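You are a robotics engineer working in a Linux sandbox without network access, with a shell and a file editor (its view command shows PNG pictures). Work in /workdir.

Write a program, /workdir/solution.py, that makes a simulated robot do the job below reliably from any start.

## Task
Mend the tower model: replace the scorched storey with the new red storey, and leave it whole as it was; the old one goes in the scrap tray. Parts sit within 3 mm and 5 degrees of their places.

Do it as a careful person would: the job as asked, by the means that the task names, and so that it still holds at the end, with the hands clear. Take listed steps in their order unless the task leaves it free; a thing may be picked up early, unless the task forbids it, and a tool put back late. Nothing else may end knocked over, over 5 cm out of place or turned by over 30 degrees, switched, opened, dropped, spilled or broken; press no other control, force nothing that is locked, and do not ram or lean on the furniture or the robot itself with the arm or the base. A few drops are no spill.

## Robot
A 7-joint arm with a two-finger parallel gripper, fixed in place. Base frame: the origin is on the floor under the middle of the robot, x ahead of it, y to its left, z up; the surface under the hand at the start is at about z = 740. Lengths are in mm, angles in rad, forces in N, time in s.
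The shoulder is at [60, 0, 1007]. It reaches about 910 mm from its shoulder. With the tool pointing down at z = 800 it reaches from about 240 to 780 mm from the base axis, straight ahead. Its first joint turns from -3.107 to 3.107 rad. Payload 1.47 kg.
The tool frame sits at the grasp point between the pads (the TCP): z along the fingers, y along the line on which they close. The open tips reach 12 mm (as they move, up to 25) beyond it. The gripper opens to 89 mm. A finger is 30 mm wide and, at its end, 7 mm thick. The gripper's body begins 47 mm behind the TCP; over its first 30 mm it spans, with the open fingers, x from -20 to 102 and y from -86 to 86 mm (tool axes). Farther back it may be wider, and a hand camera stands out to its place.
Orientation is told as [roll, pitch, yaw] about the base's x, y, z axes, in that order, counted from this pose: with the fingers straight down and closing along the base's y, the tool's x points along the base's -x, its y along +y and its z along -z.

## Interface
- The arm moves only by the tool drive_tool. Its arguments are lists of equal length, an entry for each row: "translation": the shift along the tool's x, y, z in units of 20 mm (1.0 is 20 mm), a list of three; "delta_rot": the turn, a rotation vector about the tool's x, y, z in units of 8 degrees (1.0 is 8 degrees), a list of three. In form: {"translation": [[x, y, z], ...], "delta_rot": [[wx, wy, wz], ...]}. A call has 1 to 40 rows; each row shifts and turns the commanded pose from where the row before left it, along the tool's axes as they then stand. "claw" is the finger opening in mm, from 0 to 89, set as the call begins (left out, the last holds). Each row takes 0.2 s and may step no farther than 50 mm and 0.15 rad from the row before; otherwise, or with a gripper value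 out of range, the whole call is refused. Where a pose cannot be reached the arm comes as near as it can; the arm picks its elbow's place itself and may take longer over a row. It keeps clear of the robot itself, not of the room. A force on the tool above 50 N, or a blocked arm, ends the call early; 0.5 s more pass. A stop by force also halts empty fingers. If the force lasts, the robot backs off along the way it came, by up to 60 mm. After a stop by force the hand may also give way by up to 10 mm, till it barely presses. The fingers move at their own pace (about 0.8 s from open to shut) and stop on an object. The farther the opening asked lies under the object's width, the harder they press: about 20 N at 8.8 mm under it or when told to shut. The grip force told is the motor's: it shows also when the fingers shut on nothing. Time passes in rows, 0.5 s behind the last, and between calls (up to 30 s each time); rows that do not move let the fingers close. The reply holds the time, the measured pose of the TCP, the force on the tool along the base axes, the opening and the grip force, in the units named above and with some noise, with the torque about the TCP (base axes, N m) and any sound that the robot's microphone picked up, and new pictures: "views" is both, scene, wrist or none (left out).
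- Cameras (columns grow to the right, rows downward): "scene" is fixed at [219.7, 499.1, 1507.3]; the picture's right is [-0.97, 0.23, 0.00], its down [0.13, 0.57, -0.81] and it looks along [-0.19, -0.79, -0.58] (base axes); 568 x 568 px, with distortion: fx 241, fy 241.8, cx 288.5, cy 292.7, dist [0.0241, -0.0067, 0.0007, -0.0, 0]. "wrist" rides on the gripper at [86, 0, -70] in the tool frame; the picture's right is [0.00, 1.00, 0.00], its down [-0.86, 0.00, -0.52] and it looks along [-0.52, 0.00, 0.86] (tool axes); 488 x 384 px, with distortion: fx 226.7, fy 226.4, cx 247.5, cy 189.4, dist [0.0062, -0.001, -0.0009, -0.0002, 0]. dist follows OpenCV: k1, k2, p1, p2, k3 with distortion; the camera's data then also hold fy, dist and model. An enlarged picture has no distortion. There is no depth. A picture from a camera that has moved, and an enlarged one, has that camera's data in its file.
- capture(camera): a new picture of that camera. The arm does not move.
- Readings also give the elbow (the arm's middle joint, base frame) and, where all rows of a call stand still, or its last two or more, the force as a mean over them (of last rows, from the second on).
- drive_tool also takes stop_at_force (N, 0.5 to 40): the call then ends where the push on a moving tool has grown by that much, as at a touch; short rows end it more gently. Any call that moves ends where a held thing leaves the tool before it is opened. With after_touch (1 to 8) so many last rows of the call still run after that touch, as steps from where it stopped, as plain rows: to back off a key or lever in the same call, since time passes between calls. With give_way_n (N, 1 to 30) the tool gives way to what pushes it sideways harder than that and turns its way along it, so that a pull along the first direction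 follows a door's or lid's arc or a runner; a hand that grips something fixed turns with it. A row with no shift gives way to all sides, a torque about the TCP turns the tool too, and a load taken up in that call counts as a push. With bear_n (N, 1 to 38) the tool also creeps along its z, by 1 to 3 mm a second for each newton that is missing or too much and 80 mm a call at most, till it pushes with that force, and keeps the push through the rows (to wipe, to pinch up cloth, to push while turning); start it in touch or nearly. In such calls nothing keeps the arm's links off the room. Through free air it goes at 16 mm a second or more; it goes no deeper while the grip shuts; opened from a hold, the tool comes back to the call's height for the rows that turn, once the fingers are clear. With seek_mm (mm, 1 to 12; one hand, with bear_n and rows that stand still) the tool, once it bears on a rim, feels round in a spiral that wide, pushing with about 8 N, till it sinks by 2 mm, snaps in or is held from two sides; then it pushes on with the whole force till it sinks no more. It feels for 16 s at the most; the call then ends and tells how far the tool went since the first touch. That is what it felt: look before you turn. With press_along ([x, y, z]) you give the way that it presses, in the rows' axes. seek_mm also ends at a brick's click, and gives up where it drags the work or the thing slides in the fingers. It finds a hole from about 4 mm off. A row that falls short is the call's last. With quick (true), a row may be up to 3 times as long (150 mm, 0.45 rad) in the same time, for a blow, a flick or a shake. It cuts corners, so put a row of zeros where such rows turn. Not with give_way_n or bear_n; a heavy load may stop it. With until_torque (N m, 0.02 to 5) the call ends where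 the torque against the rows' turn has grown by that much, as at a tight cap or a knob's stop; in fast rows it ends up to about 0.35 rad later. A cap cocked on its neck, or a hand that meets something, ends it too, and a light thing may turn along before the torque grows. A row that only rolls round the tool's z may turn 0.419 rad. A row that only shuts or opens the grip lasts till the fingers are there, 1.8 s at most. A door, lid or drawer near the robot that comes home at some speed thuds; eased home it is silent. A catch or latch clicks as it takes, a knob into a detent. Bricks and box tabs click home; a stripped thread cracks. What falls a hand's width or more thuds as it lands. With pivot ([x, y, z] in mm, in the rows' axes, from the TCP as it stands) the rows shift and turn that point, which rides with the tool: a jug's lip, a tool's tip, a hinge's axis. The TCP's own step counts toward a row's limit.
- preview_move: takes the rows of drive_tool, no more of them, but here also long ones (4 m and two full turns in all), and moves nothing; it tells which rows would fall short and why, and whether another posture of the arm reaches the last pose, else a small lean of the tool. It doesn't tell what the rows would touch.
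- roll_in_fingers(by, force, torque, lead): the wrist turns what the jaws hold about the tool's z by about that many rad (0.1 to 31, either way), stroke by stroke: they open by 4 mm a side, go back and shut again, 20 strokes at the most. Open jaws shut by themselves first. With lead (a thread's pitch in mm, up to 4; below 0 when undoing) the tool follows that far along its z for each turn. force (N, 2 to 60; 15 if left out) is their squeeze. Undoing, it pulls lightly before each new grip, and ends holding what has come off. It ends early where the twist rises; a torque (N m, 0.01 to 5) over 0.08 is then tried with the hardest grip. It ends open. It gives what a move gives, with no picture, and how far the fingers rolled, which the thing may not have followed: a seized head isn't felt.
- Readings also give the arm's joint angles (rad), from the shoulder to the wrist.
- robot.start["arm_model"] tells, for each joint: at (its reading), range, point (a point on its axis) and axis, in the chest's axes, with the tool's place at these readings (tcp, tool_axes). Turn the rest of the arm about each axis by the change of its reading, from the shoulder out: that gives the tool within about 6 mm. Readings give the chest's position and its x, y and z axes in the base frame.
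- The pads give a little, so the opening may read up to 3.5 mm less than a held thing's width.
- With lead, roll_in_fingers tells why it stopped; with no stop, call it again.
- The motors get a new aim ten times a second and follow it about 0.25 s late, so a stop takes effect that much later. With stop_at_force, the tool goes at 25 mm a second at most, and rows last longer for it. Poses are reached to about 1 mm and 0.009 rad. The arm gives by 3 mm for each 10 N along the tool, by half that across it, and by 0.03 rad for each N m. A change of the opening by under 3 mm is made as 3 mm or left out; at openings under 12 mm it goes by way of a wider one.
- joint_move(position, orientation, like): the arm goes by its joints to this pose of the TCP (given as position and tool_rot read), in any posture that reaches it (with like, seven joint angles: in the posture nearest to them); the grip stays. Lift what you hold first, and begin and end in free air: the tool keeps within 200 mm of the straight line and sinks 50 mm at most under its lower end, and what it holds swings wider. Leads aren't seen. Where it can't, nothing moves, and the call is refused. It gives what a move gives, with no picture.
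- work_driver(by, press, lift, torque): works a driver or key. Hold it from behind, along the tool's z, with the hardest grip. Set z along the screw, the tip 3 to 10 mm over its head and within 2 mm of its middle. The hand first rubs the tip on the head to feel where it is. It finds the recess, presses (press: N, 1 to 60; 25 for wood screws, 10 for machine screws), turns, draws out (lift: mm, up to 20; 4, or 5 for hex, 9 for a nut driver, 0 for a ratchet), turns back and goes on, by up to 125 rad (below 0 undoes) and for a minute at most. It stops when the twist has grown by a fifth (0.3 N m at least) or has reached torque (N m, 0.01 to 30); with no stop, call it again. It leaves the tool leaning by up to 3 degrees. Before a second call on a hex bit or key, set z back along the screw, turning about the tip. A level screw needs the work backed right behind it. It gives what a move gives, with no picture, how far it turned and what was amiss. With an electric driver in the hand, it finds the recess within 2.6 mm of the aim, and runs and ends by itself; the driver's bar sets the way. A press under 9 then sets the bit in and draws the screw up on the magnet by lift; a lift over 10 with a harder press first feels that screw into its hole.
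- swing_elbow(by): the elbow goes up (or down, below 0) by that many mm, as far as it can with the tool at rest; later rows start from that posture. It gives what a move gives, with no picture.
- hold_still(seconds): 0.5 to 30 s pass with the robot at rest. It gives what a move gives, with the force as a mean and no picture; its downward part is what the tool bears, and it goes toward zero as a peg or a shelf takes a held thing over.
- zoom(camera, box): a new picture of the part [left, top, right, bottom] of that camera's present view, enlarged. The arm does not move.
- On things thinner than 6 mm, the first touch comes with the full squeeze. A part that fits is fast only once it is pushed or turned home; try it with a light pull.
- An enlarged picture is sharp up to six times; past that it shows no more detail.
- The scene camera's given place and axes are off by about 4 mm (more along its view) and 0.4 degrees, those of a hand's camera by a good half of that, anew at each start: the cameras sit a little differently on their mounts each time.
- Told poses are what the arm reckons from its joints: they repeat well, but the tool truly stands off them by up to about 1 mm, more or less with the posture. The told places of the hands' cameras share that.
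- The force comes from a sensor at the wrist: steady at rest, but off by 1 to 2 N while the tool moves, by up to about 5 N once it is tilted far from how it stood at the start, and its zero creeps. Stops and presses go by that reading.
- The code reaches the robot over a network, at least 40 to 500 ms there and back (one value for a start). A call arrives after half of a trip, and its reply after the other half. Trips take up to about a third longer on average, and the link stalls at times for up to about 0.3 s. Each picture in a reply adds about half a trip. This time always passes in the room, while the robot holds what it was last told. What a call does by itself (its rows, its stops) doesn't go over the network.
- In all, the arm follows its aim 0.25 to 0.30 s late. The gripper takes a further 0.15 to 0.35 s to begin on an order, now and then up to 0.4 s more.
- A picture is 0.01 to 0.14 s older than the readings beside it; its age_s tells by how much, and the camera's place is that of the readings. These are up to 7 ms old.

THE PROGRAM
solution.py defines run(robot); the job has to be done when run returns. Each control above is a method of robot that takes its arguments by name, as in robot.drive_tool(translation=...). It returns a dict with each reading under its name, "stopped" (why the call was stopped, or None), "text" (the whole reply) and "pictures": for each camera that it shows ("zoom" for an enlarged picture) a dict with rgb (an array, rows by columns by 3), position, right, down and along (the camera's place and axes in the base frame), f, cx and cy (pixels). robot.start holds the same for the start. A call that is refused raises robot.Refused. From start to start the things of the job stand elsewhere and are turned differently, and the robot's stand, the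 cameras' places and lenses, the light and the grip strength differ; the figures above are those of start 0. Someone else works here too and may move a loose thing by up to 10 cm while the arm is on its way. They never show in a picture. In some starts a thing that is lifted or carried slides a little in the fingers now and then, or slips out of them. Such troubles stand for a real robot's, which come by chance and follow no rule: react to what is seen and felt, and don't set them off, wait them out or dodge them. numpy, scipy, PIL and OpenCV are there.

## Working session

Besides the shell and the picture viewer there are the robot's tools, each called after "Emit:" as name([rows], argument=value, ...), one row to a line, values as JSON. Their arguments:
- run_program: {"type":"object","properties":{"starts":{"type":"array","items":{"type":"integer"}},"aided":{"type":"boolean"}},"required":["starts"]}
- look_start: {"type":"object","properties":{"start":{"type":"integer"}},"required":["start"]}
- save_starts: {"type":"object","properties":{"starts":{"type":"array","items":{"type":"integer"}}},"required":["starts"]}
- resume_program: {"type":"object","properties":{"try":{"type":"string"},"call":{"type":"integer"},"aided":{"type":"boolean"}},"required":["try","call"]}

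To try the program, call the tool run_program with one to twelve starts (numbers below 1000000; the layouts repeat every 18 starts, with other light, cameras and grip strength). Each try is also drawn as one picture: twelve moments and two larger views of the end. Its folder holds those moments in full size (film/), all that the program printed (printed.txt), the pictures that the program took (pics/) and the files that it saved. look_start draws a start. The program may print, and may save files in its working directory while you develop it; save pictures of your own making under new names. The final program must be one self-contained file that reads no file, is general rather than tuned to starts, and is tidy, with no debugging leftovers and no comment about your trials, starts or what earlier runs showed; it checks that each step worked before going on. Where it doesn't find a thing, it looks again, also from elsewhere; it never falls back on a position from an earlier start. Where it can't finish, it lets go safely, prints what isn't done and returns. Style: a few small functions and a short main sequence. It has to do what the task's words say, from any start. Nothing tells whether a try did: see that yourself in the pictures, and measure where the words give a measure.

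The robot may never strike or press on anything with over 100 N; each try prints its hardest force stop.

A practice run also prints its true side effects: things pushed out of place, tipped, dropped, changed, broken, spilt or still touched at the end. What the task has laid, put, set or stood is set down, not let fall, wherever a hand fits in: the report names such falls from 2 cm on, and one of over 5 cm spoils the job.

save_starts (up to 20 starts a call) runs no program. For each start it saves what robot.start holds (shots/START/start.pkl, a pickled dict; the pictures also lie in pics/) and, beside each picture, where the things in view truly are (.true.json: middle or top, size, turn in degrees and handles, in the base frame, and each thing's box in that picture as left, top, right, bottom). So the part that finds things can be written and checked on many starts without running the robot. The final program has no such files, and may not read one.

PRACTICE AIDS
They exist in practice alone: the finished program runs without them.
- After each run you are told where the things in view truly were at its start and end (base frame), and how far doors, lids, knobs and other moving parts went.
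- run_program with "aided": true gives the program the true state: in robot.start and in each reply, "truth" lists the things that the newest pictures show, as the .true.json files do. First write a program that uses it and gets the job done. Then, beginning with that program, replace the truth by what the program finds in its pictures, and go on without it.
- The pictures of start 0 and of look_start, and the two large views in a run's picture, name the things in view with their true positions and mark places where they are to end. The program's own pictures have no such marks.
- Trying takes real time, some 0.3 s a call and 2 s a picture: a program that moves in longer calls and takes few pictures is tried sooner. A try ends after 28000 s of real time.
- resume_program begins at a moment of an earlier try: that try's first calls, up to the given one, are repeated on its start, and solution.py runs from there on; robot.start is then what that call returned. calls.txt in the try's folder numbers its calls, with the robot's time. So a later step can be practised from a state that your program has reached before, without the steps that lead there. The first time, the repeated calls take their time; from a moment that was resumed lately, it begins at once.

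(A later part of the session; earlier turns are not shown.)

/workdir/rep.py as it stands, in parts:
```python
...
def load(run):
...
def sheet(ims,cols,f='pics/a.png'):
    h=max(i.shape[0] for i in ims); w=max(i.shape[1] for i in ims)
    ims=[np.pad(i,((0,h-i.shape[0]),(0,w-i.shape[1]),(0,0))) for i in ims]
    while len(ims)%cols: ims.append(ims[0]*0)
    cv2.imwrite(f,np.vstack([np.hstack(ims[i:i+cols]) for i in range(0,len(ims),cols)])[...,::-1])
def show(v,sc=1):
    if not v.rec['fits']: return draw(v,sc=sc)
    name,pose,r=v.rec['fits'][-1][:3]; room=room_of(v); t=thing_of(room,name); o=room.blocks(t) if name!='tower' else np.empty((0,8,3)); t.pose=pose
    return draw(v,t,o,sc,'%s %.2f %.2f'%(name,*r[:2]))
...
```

```bash
cd /workdir && f() { n=$(grep -n "$2" runs/$1/log.txt | head -1 | cut -d: -f1); sed -n "$((n-$3)),$((n+$4))p" runs/$1/log.txt | grep -v "route\|review\|put raised\|take raised" | cut -c1-200; }; f 013_start11 "carry raised Mishap('the scorched storey slipped" 8 26; echo; sed -n '/468.3 #353 carry/,$p' runs/013_start11/log.txt | grep -v "route\|review\|put raised\|take raised" | cut -c1-200 | head -50
```

```text
 203.4 #156 best_fit yellow storey n=1 ok [1.00 0.95 0.26 0.80] [484.3 -124.1 739.7] yaw -134.9 tilt 0.4 ERR [-1.7 -0.2 -0.3] 0.1 truetilt 0 (0.0s)
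 203.4 #157 best_fit scorched storey n=1 ok [1.00 0.92 0.66 0.75] [568.7 -358.3 786.7] yaw -134.9 tilt 0.1 ERR [-0.3 -1.3 -0.3] 0.1 truetilt 0 (0.0s)
 206.3 #158    drive 4 {'stop_at_force': 7} [569.1, -357.8, 858.7] [0.001, 0.0, 2.353] F [-0.7, -0.1, 0.3] op 76.5 j7 0.253  
 206.3 #159 best_fit scorched storey n=1 ok [1.00 0.92 0.66 0.75] [568.9 -358.2 786.8] yaw -134.9 tilt 0.0 ERR [-0.1 -1.2 -0.2] 0.1 truetilt 0 (0.0s)
 209.3 #160    drive 9 {'stop_at_force': 7} [568.7, -357.8, 814.8] [0.001, 0.0, 2.353] F [-0.7, -0.4, -0.3] op 76.5 j7 0.258  
 209.3 #161 best_fit scorched storey n=1 ok [1.00 0.96 0.68 0.75] [568.6 -358.1 786.9] yaw -134.9 tilt 0.1 ERR [-0.4 -1.1 -0.1] 0.1 truetilt 0 (0.0s)
 211.8 #162    drive 1 {'claw': 0.0} [568.8, -357.9, 815.4] [0.0, 0.0, 2.353] F [-1.0, -0.5, -0.3] op 54.1 j7 0.257  
 214.7 #163    drive 11 {'stop_at_force': 10} [569.5, -357.9, 864.4] [0.0, 0.003, 2.353] F [-0.4, -0.2, 0.2] op 40.6 j7 0.246 stopped in row 11: the held thing left the tool; the commanded pose is now
 214.7 #163 carry raised Mishap('the scorched storey slipped out of the fingers')
 217.4 #164    drive 10 {'stop_at_force': 15} [569.6, -357.7, 914.9] [0.0, 0.002, 2.353] F [-0.9, -0.5, 0.0] op 0.0 j7 0.237  
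 217.4 #166 best_fit scorched storey n=20 ok [1.00 0.91 0.67 0.75] [568.4 -358.4 786.8] yaw -135.1 tilt 0.1 ERR [-0.6 -1.5 -0.2] -0.1 truetilt 0 (0.2s)
 217.4 #166 best_fit scorched storey n=4 ok [1.00 0.91 0.67 0.75] [568.4 -358.5 786.9] yaw -135.1 tilt 0.1 ERR [-0.5 -1.5 -0.1] -0.1 truetilt 0 (0.0s)
 217.4 #166 spot ('scorched storey', True) (0.4s)
 217.4 #167 choose scorched storey 24 goals -> ('[0.0 0.0 27.5]', 54.0, '[0.00 0.00 -0.17]', '[-0.00 -0.00 0.32]', '[331.5 54.8 5.0] yaw 0.1 tilt 0.1') (0.4s)
 221.2 #169    drive 2 {'claw': 76.0} [568.0, -359.2, 874.0] [0.0, -0.002, 2.352] F [-0.6, -0.5, 0.0] op 76.2 j7 0.237  
 221.2 #170 best_fit scorched storey n=1 ok [1.00 0.92 0.69 0.75] [568.7 -358.6 786.8] yaw -135.1 tilt 0.1 ERR [-0.3 -1.6 -0.2] -0.1 truetilt 0 (0.0s)
 223.1 #171    drive 3 {'stop_at_force': 7} [568.5, -358.3, 859.3] [0.0, -0.002, 2.352] F [-0.7, -0.3, 0.3] op 76.2 j7 0.241  
 223.1 #172 best_fit scorched storey n=1 ok [1.00 0.92 0.71 0.75] [568.7 -358.5 786.7] yaw -135.0 tilt 0.1 ERR [-0.4 -1.6 -0.3] -0.0 truetilt 0 (0.0s)
 226.3 #173    drive 10 {'stop_at_force': 7} [568.5, -358.6, 813.6] [0.0, -0.002, 2.352] F [-0.6, -0.5, 0.0] op 76.2 j7 0.244  
 226.3 #174 best_fit scorched storey n=1 ok [1.00 0.96 0.72 0.75] [568.7 -358.4 786.7] yaw -135.0 tilt 0.1 ERR [-0.3 -1.4 -0.3] -0.0 truetilt 0 (0.0s)
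 228.8 #175    drive 1 {'claw': 0.0} [568.5, -358.3, 814.3] [0.0, -0.002, 2.352] F [-0.8, -0.6, -0.1] op 54.1 j7 0.244  
 231.8 #176    drive 11 {'stop_at_force': 10} [567.8, -358.3, 863.5] [0.0, -0.002, 2.352] F [-0.3, -0.4, -0.6] op 54.1 j7 0.234  
 235.7 #178    drive 10 {} [375.9, -632.2, 822.5] [0.002, -0.002, 2.356] F [-0.4, -0.7, -0.6] op 54.1 j7 -0.293  
 235.7 #179 best_fit scorched storey n=6 ok [0.98 0.96 0.60 0.75] [376.0 -632.4 794.8] yaw -135.1 tilt 0.0 ERR [-0.0 -0.4 -1.2] -0.1 truetilt 0 (0.1s)
 239.1 #180    drive 7 {'stop_at_force': 7} [373.7, -631.7, 790.2] [0.002, -0.002, 2.356] F [-0.7, -0.1, -0.6] op 54.1 j7 -0.295  
 240.1 #181    drive 1 {'stop_at_force': 7} [373.3, -631.4, 791.9] [0.002, -0.002, 2.355] F [-0.5, -0.4, -0.3] op 54.1 j7 -0.295  
 240.1 #182 best_fit scorched storey n=6 ok [1.00 0.96 0.58 0.75] [373.4 -631.8 764.3] yaw -135.2 tilt 0.0 ERR [-0.6 -0.8 -0.7] -0.2 truetilt 0 (0.1s)
 241.8 #183    drive 2 {'stop_at_force': 7} [373.5, -631.3, 782.9] [0.002, -0.002, 2.356] F [-0.7, -0.4, -0.8] op 54.1 j7 -0.295  
 245.0 #184    drive 15 {'stop_at_force': 5} [373.4, -631.5, 771.3] [0.0, -0.002, 2.356] F [-0.9, -0.4, 0.2] op 54.1 j7 -0.295 stopped in row 12: the force on the tool changed by as much as was asked;
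 245.0 #184 release scorched storey [332.4 55.0 4.7] yaw -0.1 tilt 0.1
 246.4 #185    drive 1 {'claw': 72.1} [373.4, -631.4, 771.2] [0.0, -0.002, 2.356] F [-1.0, -0.4, -0.3] op 72.3 j7 -0.295  
 248.2 #186    drive 5 {} [373.3, -631.1, 831.2] [0.0, -0.002, 2.356] F [-0.7, -0.2, -0.5] op 72.3 j7 -0.3  
 248.2 #187 best_fit scorched storey n=1 ok [0.98 0.90 0.70 0.75] [372.7 -631.4 743.8] yaw -135.2 tilt 0.5 ERR [-1.1 -0.5 -0.2] -0.2 truetilt 0 (0.0s)

 468.3 #353 carry raised Mishap('the roof is not where it should be')
 472.1 #354    drive 10 {'stop_at_force': 15} [409.8, -433.7, 882.1] [0.002, -0.014, 2.353] F [-1.1, -0.7, 0.3] op 76.5 j7 -0.119  
 472.1 #356 best_fit roof n=24 ok [0.99 0.98 0.71] [418.8 -506.9 739.5] yaw -134.8 tilt 0.3 ERR [-0.2 -1.0 -0.5] 0.2 truetilt 0 (0.3s)
 472.1 #356 best_fit roof n=4 ok [0.99 0.98 0.71] [418.8 -506.9 739.5] yaw -134.8 tilt 0.3 ERR [-0.2 -1.0 -0.5] 0.2 truetilt 0 (0.0s)
 472.1 #356 spot ('roof', True) (0.5s)
 472.1 #357 choose roof 1 goals -> ('[0.0 0.0 32.0]', 54.0, '[0.00 0.00 0.17]', '[0.00 0.00 -0.19]', '[1.1 0.6 202.6] yaw -1.4 tilt 0.1') (0.1s)
 475.6 #359    drive 4 {'claw': 76.0} [409.2, -434.0, 992.9] [0.002, -0.016, 2.353] F [-1.6, -0.6, -0.6] op 76.5 j7 -0.117  
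 477.6 #360    drive 6 {'claw': 76.0} [570.0, -359.7, 995.3] [0.002, 0.005, 2.333] F [-1.3, -1.2, 0.0] op 76.5 j7 0.209  
 477.6 #361 best_fit white storey n=1 ok [0.96 1.00 0.62 0.67] [569.1 -359.3 911.2] yaw -136.4 tilt 0.2 ERR [0.1 -1.3 0.2] -0.4 truetilt 0 (0.0s)
 480.4 #363    drive 7 {'claw': 76.0} [419.3, -506.3, 994.4] [-0.005, -0.002, 2.361] F [-1.0, -0.2, -0.5] op 76.5 j7 -0.185  
 482.4 #364    drive 5 {'claw': 76.0} [417.4, -507.2, 831.4] [-0.004, -0.007, 2.36] F [-1.2, -0.7, 0.3] op 76.5 j7 -0.197  
 482.4 #365 best_fit roof n=1 ok [1.00 0.99 0.33] [418.8 -507.0 739.5] yaw -134.8 tilt 0.2 ERR [-0.2 -1.0 -0.5] 0.2 truetilt 0 (0.0s)
 484.2 #366    drive 3 {'stop_at_force': 7} [419.1, -507.4, 816.5] [-0.004, -0.007, 2.36] F [-1.0, -0.9, -0.1] op 76.5 j7 -0.195  
 484.2 #367 best_fit roof n=1 ok [1.00 0.99 0.38] [418.9 -506.7 739.7] yaw -134.8 tilt 0.2 ERR [-0.1 -0.7 -0.3] 0.2 truetilt 0 (0.0s)
 487.8 #368    drive 9 {'stop_at_force': 7} [420.0, -507.7, 776.9] [0.0, -0.004, 2.356] F [-1.3, -1.4, 1.0] op 76.5 j7 -0.194 stopped in row 9: the force on the tool changed by as much as was asked; t
 487.8 #368 carry raised Mishap('the hand touched something on its way')
 490.6 #369    drive 10 {'stop_at_force': 15} [419.7, -507.6, 826.4] [-0.002, -0.004, 2.356] F [-0.5, -1.1, -0.1] op 76.5 j7 -0.194  
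 490.6 #370 choose roof 1 goals -> ('[0.0 0.0 32.0]', 54.0, '[0.00 0.00 0.17]', '[0.00 0.00 -0.20]', '[1.2 0.6 202.9] yaw -1.4 tilt 0.1') (0.1s)
 493.0 #372    drive 5 {'claw': 76.0} [419.6, -507.6, 993.3] [-0.003, -0.008, 2.356] F [-0.6, -1.0, -0.5] op 76.5 j7 -0.19  
 495.2 #373    drive 7 {'claw': 76.0} [568.6, -359.5, 994.4] [-0.004, 0.002, 2.33] F [-1.7, -0.8, -0.7] op 76.5 j7 0.192  
 495.2 #374 best_fit white storey n=1 ok [0.96 1.00 0.66 0.67] [568.9 -359.3 911.2] yaw -136.4 tilt 0.2 ERR [-0.1 -1.2 0.2] -0.4 truetilt 0 (0.0s)
 498.1 #376    drive 7 {'claw': 76.0} [420.4, -507.3, 995.9] [-0.002, -0.002, 2.367] F [-0.9, -1.0, -0.2] op 76.5 j7 -0.204  
 500.0 #377    drive 5 {'claw': 76.0} [417.9, -507.0, 831.1] [0.0, -0.005, 2.356] F [-1.3, -0.8, -0.3] op 76.5 j7 -0.199  
 500.0 #378 best_fit roof n=1 ok [1.00 1.00 0.54] [418.8 -506.5 739.7] yaw -134.8 tilt 0.1 ERR [-0.2 -0.5 -0.3] 0.2 truetilt 0 (0.0s)
 501.8 #379    drive 3 {'stop_at_force': 7} [419.0, -507.0, 817.5] [0.0, -0.005, 2.358] F [-1.1, -0.9, 0.1] op 76.5 j7 -0.197  
 501.8 #380 best_fit roof n=1 ok [1.00 0.99 0.40] [418.9 -506.6 739.7] yaw -134.8 tilt 0.3 ERR [-0.0 -0.7 -0.3] 0.2 truetilt 0 (0.0s)
 505.6 #381    drive 10 {'stop_at_force': 7} [419.7, -507.5, 776.1] [0.009, 0.0, 2.354] F [-1.1, -1.2, 0.9] op 76.5 j7 -0.192 stopped in row 10: the force on the tool changed by as much as was asked; 
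 505.6 #381 carry raised Mishap('the hand touched something on its way')
 508.4 #382    drive 10 {'stop_at_force': 15} [418.9, -507.6, 826.0] [0.004, -0.005, 2.354] F [-1.1, -1.4, 0.0] op 76.5 j7 -0.195  
 511.4 #384    drive 10 {'claw': 89.0} [385.7, -262.1, 1062.5] [-0.007, 0.548, 2.459] F [-0.5, -1.0, -0.4] op 89.0 j7 -0.063  
 511.4 #385 choose roof 1 goals -> ('[0.0 0.0 32.0]', 54.0, '[0.00 0.00 0.17]', '[0.00 0.00 -0.19]', '[1.3 0.5 202.9] yaw -1.4 tilt 0.1') (0.1s)
 514.4 #387    drive 7 {'claw': 76.0} [569.6, -359.0, 994.9] [0.005, 0.0, 2.335] F [-1.0, -1.0, -0.4] op 76.2 j7 0.236  
 514.4 #388 best_fit white storey n=1 ok [0.96 1.00 0.63 0.64] [569.1 -359.3 910.9] yaw -136.4 tilt 0.2 ERR [0.1 -1.2 -0.1] -0.4 truetilt 0 (0.0s)
 517.3 #390    drive 7 {'claw': 76.0} [419.8, -507.3, 995.6] [0.0, 0.002, 2.362] F [-1.0, -1.1, 0.0] op 76.2 j7 -0.159  
 519.1 #391    drive 5 {'claw': 76.0} [419.4, -506.3, 831.2] [0.0, -0.007, 2.36] F [-1.4, -1.1, 0.3] op 76.2 j7 -0.138  
 519.1 #392 best_fit roof n=1 ok [1.00 0.99 0.43] [418.5 -506.5 739.5] yaw -134.8 tilt 0.2 ERR [-0.4 -0.5 -0.5] 0.2 truetilt 0 (0.0s)
 520.9 #393    drive 3 {'stop_at_force': 7} [418.6, -505.6, 816.3] [0.0, -0.007, 2.36] F [-1.2, -1.0, -0.1] op 76.2 j7 -0.138  
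 521.9 #394    drive 1 {'stop_at_force': 7} [418.4, -506.8, 816.4] [0.0, -0.007, 2.36] F [-1.1, -1.2, 0.0] op 76.2 j7 -0.14  
 521.9 #395 best_fit roof n=1 ok [1.00 0.99 0.33] [418.8 -506.6 739.8] yaw -134.8 tilt 0.3 ERR [-0.1 -0.7 -0.2] 0.2 truetilt 0 (0.0s)
 524.9 #396    drive 9 {'stop_at_force': 7} [419.6, -507.1, 776.1] [0.008, -0.002, 2.359] F [-1.5, 0.3, 6.4] op 76.5 j7 -0.129  
 525.9 #397    drive 1 {'stop_at_force': 7} [419.2, -508.2, 775.3] [0.016, 0.002, 2.354] F [-3.0, 1.0, 10.4] op 77.1 j7 -0.122  
 526.9 #398    drive 1 {'stop_at_force': 7} [419.4, -508.4, 775.1] [0.014, -0.005, 2.354] F [-3.8, 1.0, 14.0] op 77.4 j7 -0.122  
 527.9 #399    drive 1 {'stop_at_force': 7} [418.5, -509.3, 775.3] [0.007, -0.007, 2.356] F [-4.6, -0.8, 15.7] op 78.4 j7 -0.131  
 527.9 #400 best_fit roof n=1 ok [1.00 0.98 0.33] [418.9 -506.7 740.0] yaw -134.9 tilt 0.3 ERR [-0.0 -0.7 -0.0] 0.1 truetilt 0 (0.0s)
 530.1 #401    drive 1 {'stop_at_force': 7} [419.8, -508.6, 774.9] [0.01, 0.002, 2.352] F [-2.7, -2.8, 17.5] op 78.7 j7 -0.124  
 531.1 #402    drive 1 {'stop_at_force': 7} [420.3, -508.2, 774.8] [0.011, 0.005, 2.355] F [-2.5, -2.8, 20.2] op 79.4 j7 -0.126  
 532.1 #403    drive 1 {'stop_at_force': 7} [419.5, -508.7, 774.6] [0.009, -0.003, 2.356] F [-2.5, -5.8, 21.5] op 79.7 j7 -0.131  
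 533.1 #404    drive 1 {'stop_at_force': 7} [419.2, -508.9, 774.0] [0.01, -0.001, 2.354] F [-2.9, -7.2, 23.0] op 80.3 j7 -0.127  
 535.3 #405    drive 1 {'claw': 0.0} [420.4, -499.2, 763.0] [-0.021, -0.012, 2.361] F [-1.1, 1.8, 13.9] op 54.1 j7 -0.147  
 538.3 #406    drive 11 {'stop_at_force': 10} [417.2, -497.1, 803.1] [-0.035, -0.028, 2.361] F [-1.4, -0.9, -0.8] op 54.1 j7 -0.162  
```

```bash
cd /workdir && python - <<'EOF'
from rep import *
ims=[]
for run,ns in (('013_start0',[185]),('013_start5',[28,339]),('013_start6',[36]),('013_start8',[2,6]),('013_start15',[334])):
    V={v.n:v for v in load('runs/'+run)}; ims+=[show(V[n]) for n in ns]
V=[v for v in load('runs/013_start11') if v.rec['fits'] and v.rec['fits'][-1][0]=='roof' and v.rec['fits'][-1][2][0]<.75 and v.n>360]
ims+=[show(v) for v in V[:1]]
sheet(ims,4)
EOF
```

```text
(no output)
```

View /workdir/pics/a.png

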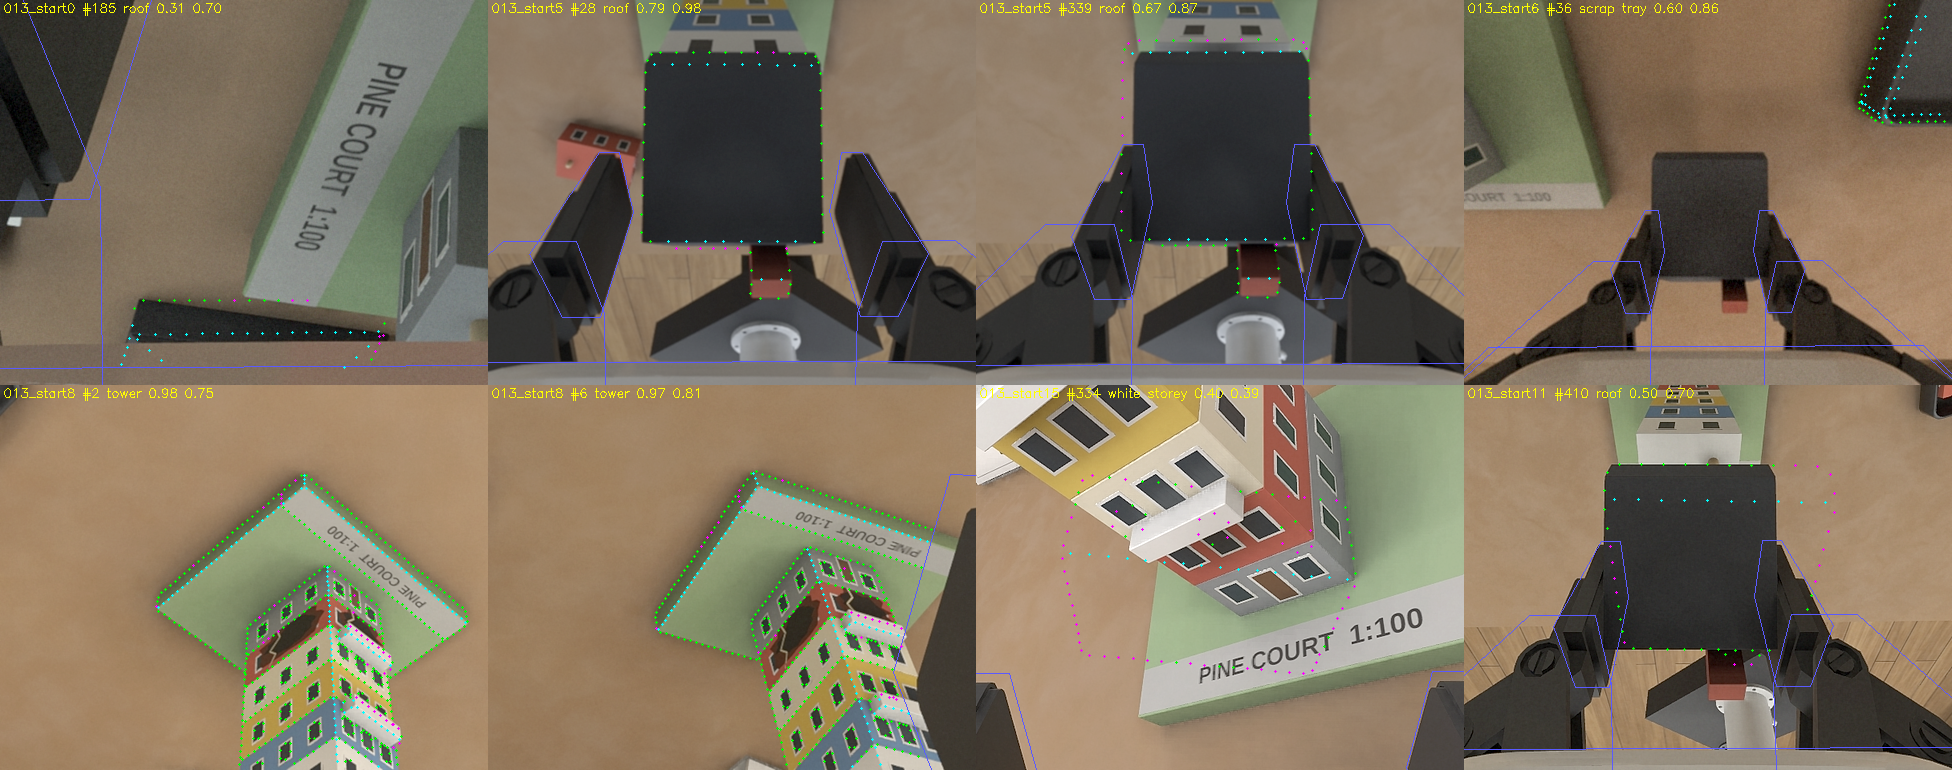

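```bash
cd /workdir && cat src/a_geometry.py src/c_arm.py
```

```text
"""Mends the tower model: takes it down to the scorched storey, puts that in the scrap tray,
sets the red storey in its place and builds the rest up again.

Things are modelled as sets of eight-cornered blocks. They are found by colour in the wrist
camera's pictures and measured by fitting their edges to those pictures.
Poses are 4 x 4 matrices, lengths are in mm and angles in rad.
"""
import itertools
from collections import namedtuple
from contextlib import suppress
from functools import cache

import cv2
import numpy as np
from numpy.linalg import inv, norm
from scipy.spatial.transform import Rotation

TABLE_Z = 740.0
SHOULDER = np.array([60.0, 0.0, 1007.0])
STOREY, BOARD, TRAY_FLOOR = 31.0, 16.0, 4.0          # heights
PEGS = ((0.0, -24.0), (12.5, 24.0))
HOVER, LIFT = 60.0, 50.0                             # stand-off of the empty hand, of a held part


class Mishap(Exception):
    """A step went wrong, but may be tried again."""


class Stuck(Exception):
    """The job cannot be finished."""


# ---------------------------------------------------------------- geometry

FACES = np.array([[0, 2, 3, 1], [4, 5, 7, 6], [0, 1, 5, 4], [2, 6, 7, 3], [0, 4, 6, 2], [1, 3, 7, 5]])


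def unit(vectors):
    return vectors / (norm(vectors, axis=-1, keepdims=True) + 1e-12)


def dot(a, b):
    return (a * b).sum(-1)


def pose(shift=(0, 0, 0), turn=(0, 0, 0)):
    frame = np.eye(4)
    frame[:3, :3], frame[:3, 3] = Rotation.from_rotvec(turn).as_matrix(), shift
    return frame


def moved(frame, points):
    return points @ frame[:3, :3].T + frame[:3, 3]


def raised(frame, height):
    return pose((0, 0, height)) @ frame


def heading(frame):
    return np.arctan2(frame[1, 0], frame[0, 0])


def step(a, b):
    """Shift and turn that lead from pose a to pose b, in a's axes."""
    change = inv(a) @ b
    return np.r_[change[:3, 3], Rotation.from_matrix(change[:3, :3]).as_rotvec()]


def near(a, b, distance, degrees):
    change = step(a, b)
    return norm(change[:3]) < distance and norm(change[3:]) < np.radians(degrees)


def block(x, y, z, top_x=None, top_y=None):
    """Corners of a block with these spans; its top may have spans of its own."""
    ends = ((x, y, z[0]), (top_x or x, top_y or y, z[1]))
    return np.array([(a, b, c) for xs, ys, c in ends for b in ys for a in xs], float)


def box(middle, size):
    return block(*[(m - s / 2, m + s / 2) for m, s in zip(middle, size)])


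def planes(blocks):
    """Outward normals and offsets of the blocks' faces."""
    quads = blocks[:, FACES]
    normals = unit(np.cross(quads[:, :, 2] - quads[:, :, 0], quads[:, :, 3] - quads[:, :, 1]))
    return normals, dot(normals, quads[:, :, 0])


def clearance(these, those, enough=30.0):
    """Least gap between two sets of blocks, below 0 where they overlap."""
    apart = np.maximum(these.min(1)[:, None] - those.max(1), those.min(1) - these.max(1)[:, None])
    i, j = np.nonzero(apart.max(2) < enough)
    gaps = [apart.max(2)[i, j]]
    for a, b in ((these[i], those[j]), (those[j], these[i])):
        normals, offsets = planes(a)
        gaps.append(((normals @ b.transpose(0, 2, 1)).min(2) - offsets).max(1))
    return np.max(gaps, 0).min(initial=enough)


def hidden(points, eye, blocks):
    """For each point and each block, whether the block stands between the point and the eye."""
    normals, offsets = planes(blocks)
    rate = np.tensordot(points - eye, normals, (1, 2))
    crossing = (offsets - normals @ eye) / np.where(rate == 0, 1e-9, rate)
    enter = np.where(rate < 0, crossing, 0).max(2)
    leave = np.where(rate >= 0, crossing, 1).min(2)
    return np.maximum(enter, 0) < np.minimum(leave, 1)


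# ---------------------------------------------------------------- models

class Thing:
    """A rigid thing of painted blocks, the first being its body. Its frame has the origin in
    the middle of its underside, x across it and y from its front to its back."""

    def __init__(self, name, pieces):
        self.name, self.pieces, self.paint = name, pieces, pieces[0][1]
        self.pose, self.missing, self.fallen = None, True, False
        self.solids, self.paints = columns(p for p in pieces if np.ptp(p[0], axis=0).min() > 1)
        self.corners = np.concatenate([b for b, paint in pieces if paint == self.paint])
        self.size = np.ptp(self.corners, axis=0)
        self.middle = self.corners.min(0) + self.size / 2
        self.edges, self.marks = columns(edge_samples(pieces)), columns(mark_samples(pieces))

    def blocks(self):
        return moved(self.pose, self.solids)

    def centre(self):
        return moved(self.pose, self.middle)

    def seat(self):
        """The pose of a part that sits on this one."""
        return pose(self.pose[:3, 3] + (0, 0, self.size[2]), (0, 0, heading(self.pose)))


def columns(rows):
    return [np.array(column) for column in zip(*rows)]


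def faces(corners, least_area):
    """Corners and normals of a block's larger faces."""
    for quad in corners[FACES]:
        area = np.cross(quad[2] - quad[0], quad[3] - quad[1]) / 2
        if norm(area) >= least_area:
            yield quad, unit(area)


def edge_samples(pieces):
    """Points along the rims of the faces: place, inward direction, normal and paint."""
    for corners, paint in pieces:
        for quad, normal in faces(corners, 70):
            for a, b in zip(quad, np.roll(quad, -1, 0)):
                count = int(norm(b - a) / 5)
                for i in range(count):
                    yield a + (b - a) * (i + 0.5) / count, unit(np.cross(normal, b - a)), normal, paint


def mark_samples(pieces):
    """Middles of the faces of pegs, holes, windows and the like: place, normal, paint."""
    for corners, paint in pieces:
        for quad, normal in faces(corners, 20):
            if paint != pieces[0][1]:
                yield quad.mean(0), normal, paint


def holes():
    return [(box((x, y, 0), (6, 6, 0.2)), 'hole') for x, y in PEGS]


def patches(paint, height, on_sides, on_front, on_back):
    """Upright patches on a storey's walls, given by their places along each wall."""
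    return ([(box((x, y, 17), (0.2, 8.4, height)), paint) for x in (-27, 27) for y in on_sides]
            + [(box((x, y, 17), (8.4, 0.2, height)), paint) for y, row in ((-40, on_front), (40, on_back)) for x in row])


def storey(paint, balcony=False, sooty=False):
    pieces = [(block((-27, 27), (-40, 40), (0, STOREY)), paint)] + holes()
    pieces += [(box((x, y, STOREY + 4), (6, 6, 8)), 'wood') for x, y in PEGS]
    if balcony:
        pieces.append((block((-21, 21), (-50, -40), (3, 11)), 'white'))
    if sooty:
        return pieces + patches('soot', 4, (-9, 9, 12), (-8, 8), (-3, 0, 3))
    return pieces + patches('glass', 12.2, (-24, 0, 24), (-16.2, 0, 16.2), (-12.15, 12.15))


def roof():
    return [(block((-27, 27), (-44, 44), (0, 10)), 'slate'),
            (block((-27, 27), (-44, 44), (10, 40), top_y=(-0.1, 0.1)), 'slate'),
            (block((6, 18), (-22, -12), (26, 44)), 'red')] + holes()


def board():
    return [(block((-85, 85), (-53, 75), (0, BOARD)), 'green'),
            (block((-85, 85), (-75, -53), (0, BOARD)), 'grey')]


def tray():
    walls = [block((62, 66), (-61, 61), (0, 28), (65, 69), (-64, 64)),
             block((-66, 66), (57, 61), (0, 28), (-69, 69), (60, 64))]
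    walls += [moved(pose(turn=(0, 0, np.pi)), wall) for wall in walls]
    return [(b, 'slate') for b in [block((-66, 66), (-61, 61), (0, TRAY_FLOOR))] + walls]


def hand_blocks(opening):
    """The hand in the tool frame: palm and fingers first, then what the camera cannot see."""
    half = opening / 2
    tip = np.interp(opening, (0, 30, 54, 70, 89), (25.5, 25.2, 22.5, 18.8, 12.3))
    finger = np.array([
        block((-15, 15), (half, half + 11), (tip - 38, tip), top_y=(half, half + 7)),
        block((-17, 17), (half / 2, half + 45), (-75, tip - 36), top_y=(half, half + 18))])
    return np.array([*finger, *moved(pose(turn=(0, 0, np.pi)), finger),
                     block((-24, 24), (-55, 55), (-150, -47)),
                     block((20, 106), (-20, 20), (-125, -50)),
                     block((-85, -20), (-30, 30), (-190, -110)),
                     block((-58, 58), (-58, 58), (-320, -130))])


# ---------------------------------------------------------------- arm

DOWN = np.array([0.0, 0.0, -1.0])
NEAR_ENOUGH = (0.8, 0.8, 1.2, 0.009, 0.009, 0.009)   # the arm moves in steps of 1 mm and 0.009 rad


def bearing(point):
    return np.arctan2(point[1] - SHOULDER[1], point[0] - SHOULDER[0])


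def hand_pose(posture):
    """The tool's pose for a posture: position, lean (turns about x and y) and twist.
    At no twist the camera is on the side away from the shoulder."""
    upright = pose(turn=(0, 0, bearing(posture) + posture[5])) @ pose(turn=(np.pi, 0, 0))
    return pose(posture[:3], (*posture[3:5], 0)) @ upright


def posture_of(hand, about=0.0):
    """The reverse of hand_pose, with the twist within half a turn of about."""
    lean = unit(np.cross(DOWN, hand[:3, 2])) * np.arccos(np.clip(-hand[2, 2], -1, 1))
    twist = heading(pose(turn=-lean) @ hand) - bearing(hand[:3, 3])
    return np.r_[hand[:3, 3], lean[:2], (twist - about + np.pi) % (2 * np.pi) + about - np.pi]


def aimed(point, distance, twist=0.0, outward=0.0, leftward=0.0):
    """The tool pointing at the point from a distance, leaning from the vertical as told."""
    lean = Rotation.from_euler('z', bearing(point)).apply((leftward, -outward, 0))
    return backed(hand_pose(np.r_[point, lean[:2], twist]), distance)


def backed(hand, distance=HOVER):
    return hand @ pose((0, 0, -distance))


def within_reach(hand):
    """A quick estimate, to spare asking the arm about hopeless poses."""
    flange = backed(hand, 247)[:3, 3] - SHOULDER
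    aside = norm(np.cross(flange, hand[:3, 2])) - 76
    return np.hypot(aside, flange @ hand[:3, 2]) < 655 and abs(posture_of(hand)[5]) < 2.8


class Arm:
    """Moves the tool along straight lines from its measured pose, and keeps track of what it holds."""

    def __init__(self, robot):
        self.robot, self.held, self.width, self.pose = robot, None, None, None
        self.read(robot.start)

    def read(self, reply):
        turn = Rotation.from_euler('xyz', reply['tool_rot']) * Rotation.from_euler('y', np.pi)
        before, self.pose = self.pose, pose(reply['position'], turn.as_rotvec())
        self.opening, self.roll = reply['opening'], reply['joint angles'][6]
        part = self.held
        if part:
            part.pose = self.pose @ inv(before) @ part.pose
            if 'left the tool' in (reply['stopped'] or '') or self.opening < self.width - 8:
                self.held, part.missing, part.fallen = None, True, True
                raise Mishap(f'the {part.name} slipped out of the fingers')

    def way(self, stops, pace, turn=0.13):
        """Poses from the present one through the stops, at most a pace and a turn apart."""
        postures = [posture_of(stop, -0.1 * self.roll) for stop in (self.pose, *stops)]
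        poses = [self.pose]
        for a, b in zip(postures, postures[1:]):
            swing = abs(bearing(b) - bearing(a) + b[5] - a[5]) + norm(b[3:5] - a[3:5])
            count = 1 + int(max(norm(b[:3] - a[:3]) / pace, swing / turn))
            poses += [hand_pose(a + (b - a) * (i + 1) / count) for i in range(count)]
        return poses

    @staticmethod
    def rows(poses):
        steps = np.array([step(a, b) for a, b in zip(poses, poses[1:])])
        return dict(translation=(steps[:, :3] / 20).tolist(), delta_rot=(steps[:, 3:] / np.radians(8)).tolist())

    def reaches(self, stops):
        return all(map(within_reach, stops[-1:])) and 'would fall short' not in self.robot.preview_move(
            **self.rows(self.way(stops, 120, 0.5)[:41]))

    def move(self, goal, pace=35.0, **options):
        """Moves to the goal; tells whether a touch ended the move."""
        poses = self.way([goal], pace, 0.11)
        for i in range(0, len(poses) - 1, 40):
            reply = self.robot.drive_tool(**self.rows(poses[i:i + 41]), **options)
            self.read(reply)
            if reply['stopped'] and 'stop_at_force' not in options:
                raise Mishap(reply['stopped'])
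            if reply['stopped']:
                return True
        return False

    def home_in(self, goal):
        """Moves gently to the goal, and again along each axis that is still off."""
        for share in (1, 0.8, 0.8, 0.8):
            place = self.pose[:3, 3]
            error = np.r_[goal[:3, 3] - place, self.pose[:3, :3] @ step(self.pose, goal)[3:]]
            error *= share * (abs(error) > NEAR_ENOUGH)
            if not error.any():
                return
            if self.move(pose(place + error[:3], error[3:]) @ pose(-place) @ self.pose, 5, stop_at_force=7):
                raise Mishap('the hand touched something on its way')

    def lower(self, depth, pace):
        self.move(raised(self.pose, -depth), pace, stop_at_force=5)

    def grip(self, opening):
        self.read(self.robot.drive_tool(translation=[[0, 0, 0]], delta_rot=[[0, 0, 0]], claw=float(opening)))
```

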